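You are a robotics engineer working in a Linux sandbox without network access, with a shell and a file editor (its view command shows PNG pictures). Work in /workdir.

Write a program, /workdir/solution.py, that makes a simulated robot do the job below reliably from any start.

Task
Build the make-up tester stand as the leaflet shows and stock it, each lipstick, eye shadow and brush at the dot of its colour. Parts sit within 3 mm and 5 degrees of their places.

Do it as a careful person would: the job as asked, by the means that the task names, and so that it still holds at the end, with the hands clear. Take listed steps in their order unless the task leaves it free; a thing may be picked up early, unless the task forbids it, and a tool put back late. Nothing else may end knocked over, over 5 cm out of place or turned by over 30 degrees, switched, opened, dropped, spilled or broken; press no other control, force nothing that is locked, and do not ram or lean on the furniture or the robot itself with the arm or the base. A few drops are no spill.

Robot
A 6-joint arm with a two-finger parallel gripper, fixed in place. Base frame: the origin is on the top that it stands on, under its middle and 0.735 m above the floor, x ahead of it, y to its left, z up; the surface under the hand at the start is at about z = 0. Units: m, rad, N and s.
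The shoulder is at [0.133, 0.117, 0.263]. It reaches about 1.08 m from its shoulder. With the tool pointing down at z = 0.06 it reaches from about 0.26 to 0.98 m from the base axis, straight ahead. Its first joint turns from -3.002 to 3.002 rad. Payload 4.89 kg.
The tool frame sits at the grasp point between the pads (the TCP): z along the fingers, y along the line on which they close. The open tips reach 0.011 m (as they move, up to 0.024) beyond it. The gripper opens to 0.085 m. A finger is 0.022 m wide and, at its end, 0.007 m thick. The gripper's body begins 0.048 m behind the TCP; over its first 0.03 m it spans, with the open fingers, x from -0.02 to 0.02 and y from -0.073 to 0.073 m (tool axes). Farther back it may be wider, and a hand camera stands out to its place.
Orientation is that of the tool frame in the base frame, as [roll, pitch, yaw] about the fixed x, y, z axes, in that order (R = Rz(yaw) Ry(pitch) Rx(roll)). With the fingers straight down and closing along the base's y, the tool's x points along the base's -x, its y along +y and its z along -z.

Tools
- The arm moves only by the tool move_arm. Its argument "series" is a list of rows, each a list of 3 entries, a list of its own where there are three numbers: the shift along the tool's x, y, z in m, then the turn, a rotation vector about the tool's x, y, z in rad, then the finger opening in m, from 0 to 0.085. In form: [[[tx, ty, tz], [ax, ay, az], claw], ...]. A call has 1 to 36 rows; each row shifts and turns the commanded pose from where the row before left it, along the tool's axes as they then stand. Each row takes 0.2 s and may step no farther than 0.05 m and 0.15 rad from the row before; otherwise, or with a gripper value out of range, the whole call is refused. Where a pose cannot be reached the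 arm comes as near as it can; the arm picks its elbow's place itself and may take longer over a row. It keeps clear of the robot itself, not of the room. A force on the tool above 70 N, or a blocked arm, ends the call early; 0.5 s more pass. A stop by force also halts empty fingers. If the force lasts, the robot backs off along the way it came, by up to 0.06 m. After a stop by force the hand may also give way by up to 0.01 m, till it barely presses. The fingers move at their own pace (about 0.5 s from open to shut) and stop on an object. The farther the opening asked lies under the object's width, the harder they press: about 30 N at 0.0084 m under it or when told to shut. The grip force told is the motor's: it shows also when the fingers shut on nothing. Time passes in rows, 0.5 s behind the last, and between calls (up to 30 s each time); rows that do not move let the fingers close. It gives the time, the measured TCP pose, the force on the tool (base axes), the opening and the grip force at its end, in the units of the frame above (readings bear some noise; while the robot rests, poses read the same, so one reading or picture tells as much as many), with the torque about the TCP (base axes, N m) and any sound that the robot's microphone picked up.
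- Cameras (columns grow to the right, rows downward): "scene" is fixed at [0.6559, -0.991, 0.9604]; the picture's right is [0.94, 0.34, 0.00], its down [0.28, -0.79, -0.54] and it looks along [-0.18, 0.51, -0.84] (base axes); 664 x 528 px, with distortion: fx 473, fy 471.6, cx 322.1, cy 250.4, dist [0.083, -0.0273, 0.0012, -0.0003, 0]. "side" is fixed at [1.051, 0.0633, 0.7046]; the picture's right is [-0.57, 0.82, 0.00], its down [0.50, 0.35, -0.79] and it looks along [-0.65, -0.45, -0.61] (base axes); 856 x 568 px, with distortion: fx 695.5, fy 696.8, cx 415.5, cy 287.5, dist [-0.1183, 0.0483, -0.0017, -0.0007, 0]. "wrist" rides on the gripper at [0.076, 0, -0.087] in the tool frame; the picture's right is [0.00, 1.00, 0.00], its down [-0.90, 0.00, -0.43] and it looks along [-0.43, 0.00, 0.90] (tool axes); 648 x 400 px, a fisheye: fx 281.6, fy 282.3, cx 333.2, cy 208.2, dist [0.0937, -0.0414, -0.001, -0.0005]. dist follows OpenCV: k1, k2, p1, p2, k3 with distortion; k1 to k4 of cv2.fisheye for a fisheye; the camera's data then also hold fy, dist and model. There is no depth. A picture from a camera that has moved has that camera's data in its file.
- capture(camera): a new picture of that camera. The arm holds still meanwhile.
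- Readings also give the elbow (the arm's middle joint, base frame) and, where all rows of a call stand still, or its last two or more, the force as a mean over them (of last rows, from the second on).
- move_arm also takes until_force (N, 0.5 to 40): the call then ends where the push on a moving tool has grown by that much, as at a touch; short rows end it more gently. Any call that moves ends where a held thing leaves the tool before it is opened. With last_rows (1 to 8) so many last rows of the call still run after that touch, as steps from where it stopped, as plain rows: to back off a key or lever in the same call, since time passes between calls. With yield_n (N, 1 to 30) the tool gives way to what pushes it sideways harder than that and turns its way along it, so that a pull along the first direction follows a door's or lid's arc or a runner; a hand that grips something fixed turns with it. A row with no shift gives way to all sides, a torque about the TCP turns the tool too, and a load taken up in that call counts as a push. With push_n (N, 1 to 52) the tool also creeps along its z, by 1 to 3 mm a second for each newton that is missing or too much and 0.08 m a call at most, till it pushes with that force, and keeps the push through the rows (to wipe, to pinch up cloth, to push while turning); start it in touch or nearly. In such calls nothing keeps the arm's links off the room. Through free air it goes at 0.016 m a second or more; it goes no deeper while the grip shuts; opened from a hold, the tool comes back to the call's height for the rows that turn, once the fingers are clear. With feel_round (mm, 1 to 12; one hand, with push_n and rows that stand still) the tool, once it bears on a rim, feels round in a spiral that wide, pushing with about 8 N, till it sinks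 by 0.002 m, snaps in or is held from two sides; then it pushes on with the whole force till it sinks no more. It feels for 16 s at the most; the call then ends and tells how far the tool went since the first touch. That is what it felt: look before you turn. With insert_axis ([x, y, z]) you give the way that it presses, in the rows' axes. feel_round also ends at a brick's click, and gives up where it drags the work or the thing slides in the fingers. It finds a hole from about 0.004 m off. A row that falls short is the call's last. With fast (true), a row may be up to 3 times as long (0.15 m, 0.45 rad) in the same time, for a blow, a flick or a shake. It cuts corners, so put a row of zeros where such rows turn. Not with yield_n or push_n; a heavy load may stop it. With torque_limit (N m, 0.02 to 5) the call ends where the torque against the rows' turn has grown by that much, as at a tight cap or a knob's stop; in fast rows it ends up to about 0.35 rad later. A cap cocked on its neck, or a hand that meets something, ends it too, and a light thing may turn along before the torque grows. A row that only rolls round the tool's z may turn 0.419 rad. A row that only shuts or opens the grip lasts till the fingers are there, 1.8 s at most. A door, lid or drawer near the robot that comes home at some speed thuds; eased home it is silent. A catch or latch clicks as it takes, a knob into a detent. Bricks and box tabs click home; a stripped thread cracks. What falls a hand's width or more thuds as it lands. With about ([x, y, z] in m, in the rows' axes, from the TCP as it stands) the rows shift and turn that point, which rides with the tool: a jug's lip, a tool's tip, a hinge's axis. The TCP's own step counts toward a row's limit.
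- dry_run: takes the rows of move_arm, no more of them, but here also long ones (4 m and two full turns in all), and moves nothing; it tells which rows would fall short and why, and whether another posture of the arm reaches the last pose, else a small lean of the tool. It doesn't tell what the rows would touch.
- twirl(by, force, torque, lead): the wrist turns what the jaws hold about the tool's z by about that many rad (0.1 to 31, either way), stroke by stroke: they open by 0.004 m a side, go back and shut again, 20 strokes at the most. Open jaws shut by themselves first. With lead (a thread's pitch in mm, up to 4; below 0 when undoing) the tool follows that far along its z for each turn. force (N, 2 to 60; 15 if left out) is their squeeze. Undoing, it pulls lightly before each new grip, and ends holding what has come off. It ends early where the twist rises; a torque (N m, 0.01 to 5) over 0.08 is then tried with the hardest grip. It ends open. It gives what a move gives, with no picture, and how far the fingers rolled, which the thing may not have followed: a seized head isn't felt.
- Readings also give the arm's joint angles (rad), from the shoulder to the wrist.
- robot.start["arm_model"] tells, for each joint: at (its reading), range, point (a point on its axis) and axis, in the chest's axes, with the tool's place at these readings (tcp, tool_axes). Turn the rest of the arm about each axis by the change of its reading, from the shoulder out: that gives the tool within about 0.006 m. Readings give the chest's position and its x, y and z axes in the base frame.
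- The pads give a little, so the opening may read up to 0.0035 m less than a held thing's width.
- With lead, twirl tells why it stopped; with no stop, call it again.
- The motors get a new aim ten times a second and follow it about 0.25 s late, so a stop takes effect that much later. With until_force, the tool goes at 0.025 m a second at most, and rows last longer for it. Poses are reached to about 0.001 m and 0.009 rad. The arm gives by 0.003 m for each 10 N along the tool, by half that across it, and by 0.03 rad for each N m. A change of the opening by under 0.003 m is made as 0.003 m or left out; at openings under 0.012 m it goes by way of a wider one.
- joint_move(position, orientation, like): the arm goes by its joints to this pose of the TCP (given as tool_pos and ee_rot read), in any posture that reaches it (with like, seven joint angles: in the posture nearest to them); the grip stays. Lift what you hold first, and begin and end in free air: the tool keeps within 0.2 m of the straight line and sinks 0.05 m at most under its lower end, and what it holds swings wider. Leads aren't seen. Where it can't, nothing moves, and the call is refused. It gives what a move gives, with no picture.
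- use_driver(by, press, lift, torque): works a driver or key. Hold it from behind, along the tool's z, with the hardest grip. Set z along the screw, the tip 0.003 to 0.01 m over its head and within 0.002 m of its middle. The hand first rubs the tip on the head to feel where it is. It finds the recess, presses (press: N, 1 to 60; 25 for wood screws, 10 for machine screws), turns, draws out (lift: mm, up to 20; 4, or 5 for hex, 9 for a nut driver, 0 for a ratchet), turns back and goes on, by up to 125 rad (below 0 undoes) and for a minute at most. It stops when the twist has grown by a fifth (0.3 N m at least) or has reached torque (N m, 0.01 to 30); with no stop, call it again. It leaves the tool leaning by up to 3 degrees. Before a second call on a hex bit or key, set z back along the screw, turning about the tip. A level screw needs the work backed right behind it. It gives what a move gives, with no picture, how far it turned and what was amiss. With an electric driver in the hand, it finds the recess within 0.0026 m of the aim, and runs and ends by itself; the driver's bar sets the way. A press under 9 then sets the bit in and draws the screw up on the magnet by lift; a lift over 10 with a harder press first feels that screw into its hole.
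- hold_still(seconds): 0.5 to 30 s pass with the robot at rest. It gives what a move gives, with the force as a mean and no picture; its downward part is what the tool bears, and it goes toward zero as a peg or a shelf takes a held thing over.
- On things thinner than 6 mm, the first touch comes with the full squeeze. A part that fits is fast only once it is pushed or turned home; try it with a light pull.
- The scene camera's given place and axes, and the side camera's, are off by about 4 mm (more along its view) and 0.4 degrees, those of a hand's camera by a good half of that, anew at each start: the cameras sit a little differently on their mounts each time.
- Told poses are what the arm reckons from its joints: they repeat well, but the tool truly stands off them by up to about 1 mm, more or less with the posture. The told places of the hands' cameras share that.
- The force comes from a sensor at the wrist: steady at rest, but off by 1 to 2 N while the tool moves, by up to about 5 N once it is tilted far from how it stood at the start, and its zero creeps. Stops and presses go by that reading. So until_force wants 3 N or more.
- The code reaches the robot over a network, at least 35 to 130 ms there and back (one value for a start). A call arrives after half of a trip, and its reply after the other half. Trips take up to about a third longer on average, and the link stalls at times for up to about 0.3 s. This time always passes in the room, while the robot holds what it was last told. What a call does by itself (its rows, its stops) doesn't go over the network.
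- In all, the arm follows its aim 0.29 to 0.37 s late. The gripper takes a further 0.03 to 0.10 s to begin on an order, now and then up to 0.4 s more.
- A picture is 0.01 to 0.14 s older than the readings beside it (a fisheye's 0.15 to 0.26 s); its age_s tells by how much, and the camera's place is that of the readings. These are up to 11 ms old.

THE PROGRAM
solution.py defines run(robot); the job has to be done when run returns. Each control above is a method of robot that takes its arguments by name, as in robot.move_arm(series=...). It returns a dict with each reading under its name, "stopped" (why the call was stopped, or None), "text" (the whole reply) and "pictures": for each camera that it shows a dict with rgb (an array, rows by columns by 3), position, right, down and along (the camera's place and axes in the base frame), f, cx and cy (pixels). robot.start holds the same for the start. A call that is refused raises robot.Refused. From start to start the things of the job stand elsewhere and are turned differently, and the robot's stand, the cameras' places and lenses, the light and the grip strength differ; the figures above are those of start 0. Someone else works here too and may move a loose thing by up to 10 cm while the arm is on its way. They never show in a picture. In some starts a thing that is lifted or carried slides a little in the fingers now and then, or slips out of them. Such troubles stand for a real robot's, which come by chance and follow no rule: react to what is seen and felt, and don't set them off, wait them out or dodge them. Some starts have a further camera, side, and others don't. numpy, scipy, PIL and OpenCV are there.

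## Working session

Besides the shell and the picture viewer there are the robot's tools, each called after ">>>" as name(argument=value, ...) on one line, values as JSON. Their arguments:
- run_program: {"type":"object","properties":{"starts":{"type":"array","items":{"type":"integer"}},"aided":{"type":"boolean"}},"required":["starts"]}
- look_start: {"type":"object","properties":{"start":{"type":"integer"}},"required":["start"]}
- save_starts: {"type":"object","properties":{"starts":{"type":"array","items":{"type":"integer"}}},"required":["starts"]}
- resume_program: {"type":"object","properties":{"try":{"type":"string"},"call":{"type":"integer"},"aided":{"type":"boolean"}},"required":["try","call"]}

Start 0 reads:
t: 0.0
tool_pos: [0.4713, -0.1, 0.2762]
ee_rot: [3.141, 0.0, -3.142]
wrist_force: [0.0, 0.0, 0.0]
ft_torque: [0.0, 0.0, 0.0]
finger_gap: 0.0852
grasp_force: 0.1
joint angles: [-0.562, -0.126, 0.0, 2.136, 2.009, 1.571, -0.562]
elbow: [0.018, 0.0341, 0.6849]
chest position: [0.0002, 0.0, 0.263]
chest axes: [[1.0, 0.0, 0.0], [0.0, 1.0, 0.0], [0.0, 0.0, 1.0]]
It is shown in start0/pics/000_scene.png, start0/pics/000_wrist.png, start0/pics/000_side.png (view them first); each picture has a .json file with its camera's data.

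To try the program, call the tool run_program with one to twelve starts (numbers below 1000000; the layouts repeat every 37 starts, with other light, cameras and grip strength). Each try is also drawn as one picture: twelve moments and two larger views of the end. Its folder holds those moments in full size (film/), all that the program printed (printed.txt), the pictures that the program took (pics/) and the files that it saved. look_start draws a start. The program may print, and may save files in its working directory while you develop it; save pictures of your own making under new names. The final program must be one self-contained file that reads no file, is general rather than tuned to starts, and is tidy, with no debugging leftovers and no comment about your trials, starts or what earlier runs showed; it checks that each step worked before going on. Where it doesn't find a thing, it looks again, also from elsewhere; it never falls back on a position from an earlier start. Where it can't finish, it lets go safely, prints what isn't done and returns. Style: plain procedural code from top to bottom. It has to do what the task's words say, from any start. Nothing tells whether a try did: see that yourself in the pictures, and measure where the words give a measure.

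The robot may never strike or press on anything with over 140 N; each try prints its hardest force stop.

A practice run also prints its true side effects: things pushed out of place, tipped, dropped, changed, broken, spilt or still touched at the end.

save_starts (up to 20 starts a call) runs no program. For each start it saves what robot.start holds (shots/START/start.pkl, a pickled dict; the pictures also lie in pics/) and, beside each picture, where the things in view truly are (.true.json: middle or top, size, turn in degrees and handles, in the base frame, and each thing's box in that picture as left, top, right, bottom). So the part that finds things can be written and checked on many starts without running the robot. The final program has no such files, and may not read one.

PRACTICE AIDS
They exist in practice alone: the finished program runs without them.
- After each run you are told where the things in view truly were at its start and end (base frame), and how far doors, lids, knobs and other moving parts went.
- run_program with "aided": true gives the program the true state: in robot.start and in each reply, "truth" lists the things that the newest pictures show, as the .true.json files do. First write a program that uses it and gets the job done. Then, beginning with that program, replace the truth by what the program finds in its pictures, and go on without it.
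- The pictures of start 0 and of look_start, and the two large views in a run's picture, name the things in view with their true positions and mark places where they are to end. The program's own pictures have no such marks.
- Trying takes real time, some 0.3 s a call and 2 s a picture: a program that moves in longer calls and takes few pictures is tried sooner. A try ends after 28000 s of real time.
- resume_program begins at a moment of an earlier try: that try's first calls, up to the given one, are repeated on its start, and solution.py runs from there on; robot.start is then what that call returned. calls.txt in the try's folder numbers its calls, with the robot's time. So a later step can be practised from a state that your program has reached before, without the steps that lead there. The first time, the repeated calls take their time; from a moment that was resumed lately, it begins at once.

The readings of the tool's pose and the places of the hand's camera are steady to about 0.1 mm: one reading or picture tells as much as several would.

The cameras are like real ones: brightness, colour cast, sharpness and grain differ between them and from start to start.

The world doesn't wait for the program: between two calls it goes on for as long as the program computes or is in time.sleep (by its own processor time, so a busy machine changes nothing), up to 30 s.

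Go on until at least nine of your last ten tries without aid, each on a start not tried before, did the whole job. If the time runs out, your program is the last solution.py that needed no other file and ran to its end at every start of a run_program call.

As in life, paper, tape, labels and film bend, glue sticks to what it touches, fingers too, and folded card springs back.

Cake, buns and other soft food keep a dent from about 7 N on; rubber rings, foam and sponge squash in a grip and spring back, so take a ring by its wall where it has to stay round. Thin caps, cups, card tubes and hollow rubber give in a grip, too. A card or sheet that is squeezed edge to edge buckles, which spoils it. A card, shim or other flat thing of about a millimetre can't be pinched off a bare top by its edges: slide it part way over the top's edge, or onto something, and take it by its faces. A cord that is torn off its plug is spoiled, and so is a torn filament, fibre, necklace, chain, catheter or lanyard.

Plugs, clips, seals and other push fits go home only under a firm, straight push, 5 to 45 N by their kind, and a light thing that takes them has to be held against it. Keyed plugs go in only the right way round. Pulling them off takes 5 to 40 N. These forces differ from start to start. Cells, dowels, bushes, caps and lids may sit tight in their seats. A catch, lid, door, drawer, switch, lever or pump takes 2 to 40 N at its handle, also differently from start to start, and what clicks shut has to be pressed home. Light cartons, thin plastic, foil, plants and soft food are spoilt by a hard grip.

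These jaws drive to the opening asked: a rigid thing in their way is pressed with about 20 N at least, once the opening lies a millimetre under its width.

```bash
cd /workdir; ls -laR . | head -50; cat start0/pics/*.json; nproc; free -g; python3 -c "import cv2, scipy, numpy; print(cv2.__version__, scipy.__version__, numpy.__version__)"; pip list 2>/dev/null
```

```text
.:
total 16
drwxr-xr-x  4 agent agent 4096 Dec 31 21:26 .
drwxr-xr-x 22 root  root  4096 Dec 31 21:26 ..
drwxr-xr-x  2 agent agent 4096 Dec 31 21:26 pics
drwxr-xr-x  3 agent agent 4096 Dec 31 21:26 start0

./pics:
total 8
drwxr-xr-x 2 agent agent 4096 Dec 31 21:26 .
drwxr-xr-x 4 agent agent 4096 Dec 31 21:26 ..

./start0:
total 12
drwxr-xr-x 3 agent agent 4096 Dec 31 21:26 .
drwxr-xr-x 4 agent agent 4096 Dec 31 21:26 ..
drwxr-xr-x 2 agent agent 4096 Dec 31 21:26 pics

./start0/pics:
total 1604
drwxr-xr-x 2 agent agent   4096 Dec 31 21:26 .
drwxr-xr-x 3 agent agent   4096 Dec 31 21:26 ..
-rw-r--r-- 1 agent agent    273 Jan  1  1970 000_scene.json
-rw-r--r-- 1 agent agent 530761 Jan  1  1970 000_scene.png
-rw-r--r-- 1 agent agent    275 Jan  1  1970 000_side.json
-rw-r--r-- 1 agent agent 690019 Jan  1  1970 000_side.png
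-rw-r--r-- 1 agent agent    275 Jan  1  1970 000_wrist.json
-rw-r--r-- 1 agent agent 393595 Jan  1  1970 000_wrist.png
{"position": [0.6559, -0.991, 0.9604], "right": [0.9415, 0.3371, 0.0], "down": [0.2844, -0.7942, -0.537], "along": [-0.181, 0.5055, -0.8436], "f": 473.0, "cx": 322.1, "cy": 250.4, "fy": 471.6, "dist": [0.083, -0.0273, 0.0012, -0.0003, 0], "model": "radial", "age_s": 0.085}{"position": [1.051, 0.0633, 0.7046], "right": [-0.5674, 0.8235, 0.0], "down": [0.5016, 0.3456, -0.7931], "along": [-0.6531, -0.45, -0.6091], "f": 695.5, "cx": 415.5, "cy": 287.5, "fy": 696.8, "dist": [-0.1183, 0.0483, -0.0017, -0.0007, 0], "model": "radial", "age_s": 0.066}{"position": [0.3954, -0.1008, 0.3631], "right": [-0.0001, 1.0, -0.0006], "down": [0.9028, 0.0003, 0.4302], "along": [0.4302, -0.0005, -0.9028], "f": 281.6, "cx": 333.2, "cy": 208.2, "fy": 282.3, "dist": [0.0937, -0.0414, -0.001, -0.0005], "model": "fisheye", "age_s": 0.238}2
               total        used        free      shared  buff/cache   available
Mem:               3           0           3           0           0           3
Swap:              0           0           0
4.12.0 1.16.1 2.3.5
```

View /workdir/start0/pics/000_scene.png

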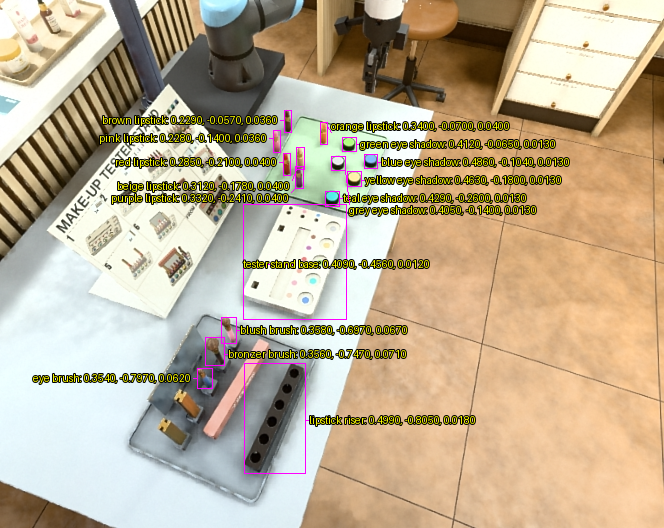

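View /workdir/start0/pics/000_wrist.png

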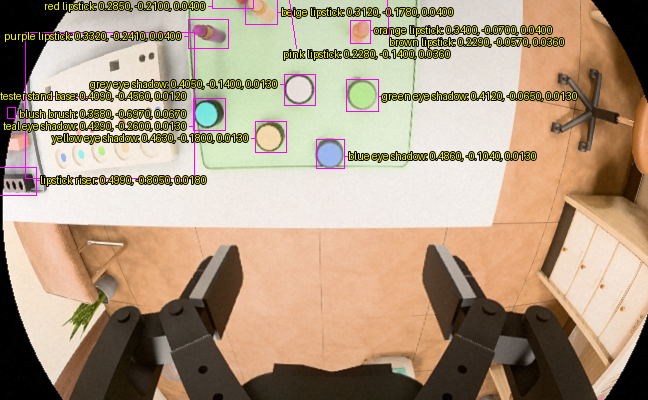

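View /workdir/start0/pics/000_side.png

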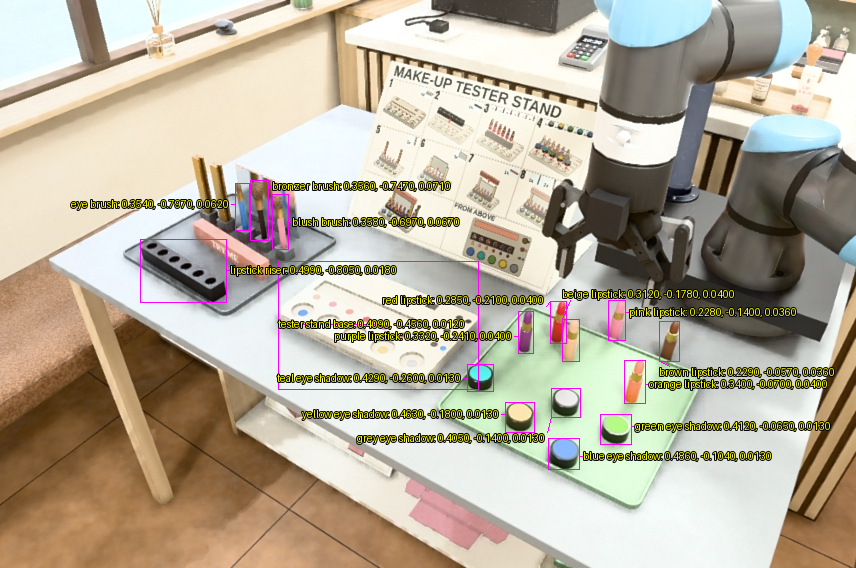

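>>> save_starts(starts=[0,1,2,3,4,5,6,7,8,9,10,11,12,13,14,15,16,17,18,19])

```text
shots/0: start.pkl, pics/000_scene.true.json, pics/000_wrist.true.json, pics/000_side.true.json
shots/1: start.pkl, pics/000_scene.true.json, pics/000_wrist.true.json, pics/000_side.true.json
shots/2: start.pkl, pics/000_scene.true.json, pics/000_wrist.true.json, pics/000_side.true.json
shots/3: start.pkl, pics/000_scene.true.json, pics/000_wrist.true.json, pics/000_side.true.json
shots/4: start.pkl, pics/000_scene.true.json, pics/000_wrist.true.json, pics/000_side.true.json
shots/5: start.pkl, pics/000_scene.true.json, pics/000_wrist.true.json, pics/000_side.true.json
shots/6: start.pkl, pics/000_scene.true.json, pics/000_wrist.true.json, pics/000_side.true.json
shots/7: start.pkl, pics/000_scene.true.json, pics/000_wrist.true.json, pics/000_side.true.json
shots/8: start.pkl, pics/000_scene.true.json, pics/000_wrist.true.json, pics/000_side.true.json
shots/9: start.pkl, pics/000_scene.true.json, pics/000_wrist.true.json, pics/000_side.true.json
shots/10: start.pkl, pics/000_scene.true.json, pics/000_wrist.true.json, pics/000_side.true.json
shots/11: start.pkl, pics/000_scene.true.json, pics/000_wrist.true.json, pics/000_side.true.json
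shots/12: start.pkl, pics/000_scene.true.json, pics/000_wrist.true.json, pics/000_side.true.json
shots/13: start.pkl, pics/000_scene.true.json, pics/000_wrist.true.json, pics/000_side.true.json
shots/14: start.pkl, pics/000_scene.true.json, pics/000_wrist.true.json, pics/000_side.true.json
shots/15: start.pkl, pics/000_scene.true.json, pics/000_wrist.true.json, pics/000_side.true.json
shots/16: start.pkl, pics/000_scene.true.json, pics/000_wrist.true.json, pics/000_side.true.json
shots/17: start.pkl, pics/000_scene.true.json, pics/000_wrist.true.json, pics/000_side.true.json
shots/18: start.pkl, pics/000_scene.true.json, pics/000_wrist.true.json, pics/000_side.true.json
shots/19: start.pkl, pics/000_scene.true.json, pics/000_wrist.true.json, pics/000_side.true.json
```

>>> save_starts(starts=[20,21,22,23,24,25,26,27,28,29,30,31,32,33,34,35,36])

```text
shots/20: start.pkl, pics/000_scene.true.json, pics/000_wrist.true.json, pics/000_side.true.json
shots/21: start.pkl, pics/000_scene.true.json, pics/000_wrist.true.json, pics/000_side.true.json
shots/22: start.pkl, pics/000_scene.true.json, pics/000_wrist.true.json, pics/000_side.true.json
shots/23: start.pkl, pics/000_scene.true.json, pics/000_wrist.true.json, pics/000_side.true.json
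shots/24: start.pkl, pics/000_scene.true.json, pics/000_wrist.true.json, pics/000_side.true.json
shots/25: start.pkl, pics/000_scene.true.json, pics/000_wrist.true.json, pics/000_side.true.json
shots/26: start.pkl, pics/000_scene.true.json, pics/000_wrist.true.json, pics/000_side.true.json
shots/27: start.pkl, pics/000_scene.true.json, pics/000_wrist.true.json, pics/000_side.true.json
shots/28: start.pkl, pics/000_scene.true.json, pics/000_wrist.true.json, pics/000_side.true.json
shots/29: start.pkl, pics/000_scene.true.json, pics/000_wrist.true.json, pics/000_side.true.json
shots/30: start.pkl, pics/000_scene.true.json, pics/000_wrist.true.json, pics/000_side.true.json
shots/31: start.pkl, pics/000_scene.true.json, pics/000_wrist.true.json, pics/000_side.true.json
shots/32: start.pkl, pics/000_scene.true.json, pics/000_wrist.true.json, pics/000_side.true.json
shots/33: start.pkl, pics/000_scene.true.json, pics/000_wrist.true.json, pics/000_side.true.json
shots/34: start.pkl, pics/000_scene.true.json, pics/000_wrist.true.json, pics/000_side.true.json
shots/35: start.pkl, pics/000_scene.true.json, pics/000_wrist.true.json, pics/000_side.true.json
shots/36: start.pkl, pics/000_scene.true.json, pics/000_wrist.true.json, pics/000_side.true.json
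```

```bash
cd /workdir; ls -R shots/0; cat shots/0/pics/000_scene.true.json; echo; python3 -c "
import pickle
d=pickle.load(open('shots/0/start.pkl','rb'))
for k,v in d.items():
    if k=='pictures':
        for c,p in v.items():
            print(c,{a:(b.shape if a=='rgb' else b) for a,b in p.items()})
    else: print(k,':',v)
"
```

```text
shots/0:
pics
start.pkl

shots/0/pics:
000_scene.json
000_scene.png
000_scene.true.json
000_side.json
000_side.png
000_side.true.json
000_wrist.json
000_wrist.png
000_wrist.true.json
{"time_s": 0.0, "things": [{"name": "tester stand base", "centre": [0.409, -0.456, 0.012], "size": [0.27, 0.164, 0.023], "yaw": 91.0, "tilt": 0, "foot_top_z": [0.0, 0.023], "box": [243, 204, 346, 319]}, {"name": "lipstick riser", "centre": [0.499, -0.805, 0.018], "size": [0.2, 0.03, 0.028], "yaw": -94.0, "tilt": 0, "foot_top_z": [0.004, 0.032], "box": [244, 363, 305, 473]}, {"name": "beige lipstick", "centre": [0.312, -0.178, 0.04], "size": [0.018, 0.018, 0.072], "yaw": -92.0, "tilt": 0, "foot_top_z": [0.004, 0.076], "box": [296, 147, 304, 169]}, {"name": "pink lipstick", "centre": [0.228, -0.14, 0.036], "size": [0.018, 0.018, 0.072], "yaw": -15.0, "tilt": 0, "foot_top_z": [0.0, 0.072], "box": [273, 130, 280, 152]}, {"name": "orange lipstick", "centre": [0.34, -0.07, 0.04], "size": [0.018, 0.018, 0.072], "yaw": 90.0, "tilt": 0, "foot_top_z": [0.004, 0.076], "box": [320, 122, 327, 144]}, {"name": "red lipstick", "centre": [0.285, -0.21, 0.04], "size": [0.018, 0.018, 0.072], "yaw": 90.0, "tilt": 0, "foot_top_z": [0.004, 0.076], "box": [283, 153, 290, 175]}, {"name": "purple lipstick", "centre": [0.332, -0.241, 0.04], "size": [0.018, 0.018, 0.072], "yaw": 142.0, "tilt": 0, "foot_top_z": [0.004, 0.076], "box": [295, 166, 303, 188]}, {"name": "brown lipstick",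 "centre": [0.229, -0.057, 0.036], "size": [0.018, 0.018, 0.072], "yaw": 133.0, "tilt": 0, "foot_top_z": [0.0, 0.072], "box": [284, 110, 291, 132]}, {"name": "blue eye shadow", "centre": [0.486, -0.104, 0.013], "size": [0.036, 0.036, 0.018], "yaw": -42.0, "tilt": 0, "foot_top_z": [0.004, 0.022], "box": [364, 154, 377, 168]}, {"name": "teal eye shadow", "centre": [0.429, -0.26, 0.013], "size": [0.036, 0.036, 0.018], "yaw": -175.0, "tilt": 0, "foot_top_z": [0.004, 0.022], "box": [325, 191, 339, 206]}, {"name": "green eye shadow", "centre": [0.412, -0.065, 0.013], "size": [0.036, 0.036, 0.018], "yaw": 143.0, "tilt": 0, "foot_top_z": [0.004, 0.022], "box": [342, 137, 356, 151]}, {"name": "yellow eye shadow", "centre": [0.463, -0.18, 0.013], "size": [0.036, 0.036, 0.018], "yaw": 90.0, "tilt": 0, "foot_top_z": [0.004, 0.022], "box": [347, 171, 361, 186]}, {"name": "grey eye shadow", "centre": [0.405, -0.14, 0.013], "size": [0.036, 0.036, 0.018], "yaw": 90.0, "tilt": 0, "foot_top_z": [0.004, 0.022], "box": [331, 156, 345, 170]}, {"name": "bronzer brush", "centre": [0.356, -0.747, 0.071], "size": [0.025, 0.025, 0.134], "yaw": 88.0, "tilt": 0, "foot_top_z": [0.004, 0.139], "box": [205, 337, 224, 365]}, {"name": "blush brush", "centre": [0.358, -0.697, 0.067], "size": [0.018, 0.018, 0.125], "yaw": 88.0, "tilt": 0, "foot_top_z": [0.004, 0.129], "box": [221, 317, 236, 343]}, {"name": "eye brush", "centre": [0.354, -0.797, 0.062], "size": [0.011, 0.011, 0.115], "yaw": 88.0, "tilt": 0, "foot_top_z": [0.004, 0.119], "box": [197, 368, 212, 388]}]}
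stopped : None
text : t: 0.0
tool_pos: [0.4713, -0.1, 0.2762]
ee_rot: [3.141, 0.0, -3.142]
wrist_force: [0.0, 0.0, 0.0]
ft_torque: [0.0, 0.0, 0.0]
finger_gap: 0.0852
grasp_force: 0.1
joint angles: [-0.562, -0.126, 0.0, 2.136, 2.009, 1.571, -0.562]
elbow: [0.018, 0.0341, 0.6849]
chest position: [0.0002, 0.0, 0.263]
chest axes: [[1.0, 0.0, 0.0], [0.0, 1.0, 0.0], [0.0, 0.0, 1.0]]
t : 0.0
tool_pos : [0.4713, -0.1, 0.2762]
ee_rot : [3.141, 0.0, -3.142]
wrist_force : [0.0, 0.0, 0.0]
ft_torque : [0.0, 0.0, 0.0]
finger_gap : 0.0852
grasp_force : 0.1
joint angles : [-0.562, -0.126, 0.0, 2.136, 2.009, 1.571, -0.562]
elbow : [0.018, 0.0341, 0.6849]
chest position : [0.0002, 0.0, 0.263]
chest axes : [[1.0, 0.0, 0.0], [0.0, 1.0, 0.0], [0.0, 0.0, 1.0]]
scene {'position': array([ 0.6559, -0.991 ,  0.9604]), 'right': array([0.9415, 0.3371, 0.    ]), 'down': array([ 0.2844, -0.7942, -0.537 ]), 'along': array([-0.181 ,  0.5055, -0.8436]), 'f': 473.0, 'cx': 322.1, 'cy': 250.4, 'fy': 471.6, 'dist': array([ 0.083 , -0.0273,  0.0012, -0.0003,  0.    ]), 'model': 'radial', 'age_s': 0.085, 'rgb': (528, 664, 3)}
wrist {'position': array([ 0.3954, -0.1008,  0.3631]), 'right': array([-1.e-04,  1.e+00, -6.e-04]), 'down': array([9.028e-01, 3.000e-04, 4.302e-01]), 'along': array([ 4.302e-01, -5.000e-04, -9.028e-01]), 'f': 281.6, 'cx': 333.2, 'cy': 208.2, 'fy': 282.3, 'dist': array([ 0.0937, -0.0414, -0.001 , -0.0005]), 'model': 'fisheye', 'age_s': 0.238, 'rgb': (400, 648, 3)}
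side {'position': array([1.051 , 0.0633, 0.7046]), 'right': array([-0.5674,  0.8235,  0.    ]), 'down': array([ 0.5016,  0.3456, -0.7931]), 'along': array([-0.6531, -0.45  , -0.6091]), 'f': 695.5, 'cx': 415.5, 'cy': 287.5, 'fy': 696.8, 'dist': array([-0.1183,  0.0483, -0.0017, -0.0007,  0.    ]), 'model': 'radial', 'age_s': 0.066, 'rgb': (568, 856, 3)}
arm_model : {'at': [-0.56112, -0.12636, 0.0, 2.13558, 2.0094, 1.57062, -0.5613], 'range': [[-2.96706, 2.96706], [-1.65806, 1.95477], [0.0, 0.0], [0.03491, 2.86234], [-1.15192, 4.76475], [-2.96706, 2.96706], [-3.05433, 3.05433]], 'point': [[0.06, 0.0, 0.0], [0.1334, 0.1168, 0.0], [0.1334, 0.1168, 0.0], [0.0184, 0.0344, 0.4216], [0.3188, -0.1544, 0.2552], [0.3864, -0.0469, 0.2552], [0.4711, -0.1001, 0.1552]], 'axis': [[0.0, 0.0, 1.0], [0.5322, 0.8466, 0.0], [0.0, 0.0, 0.0], [0.5322, 0.8466, 0.0], [-0.5322, -0.8466, 0.0], [-0.8466, 0.5322, -0.0002], [0.0003, 0.0001, -1.0]], 'slides': [False, False, False, False, False, False, False], 'tcp': [0.4712, -0.1001, 0.0132], 'tool_axes': [[-1.0, -0.0002, -0.0003], [-0.0002, 1.0, 0.0001], [0.0003, 0.0001, -1.0]]}
```

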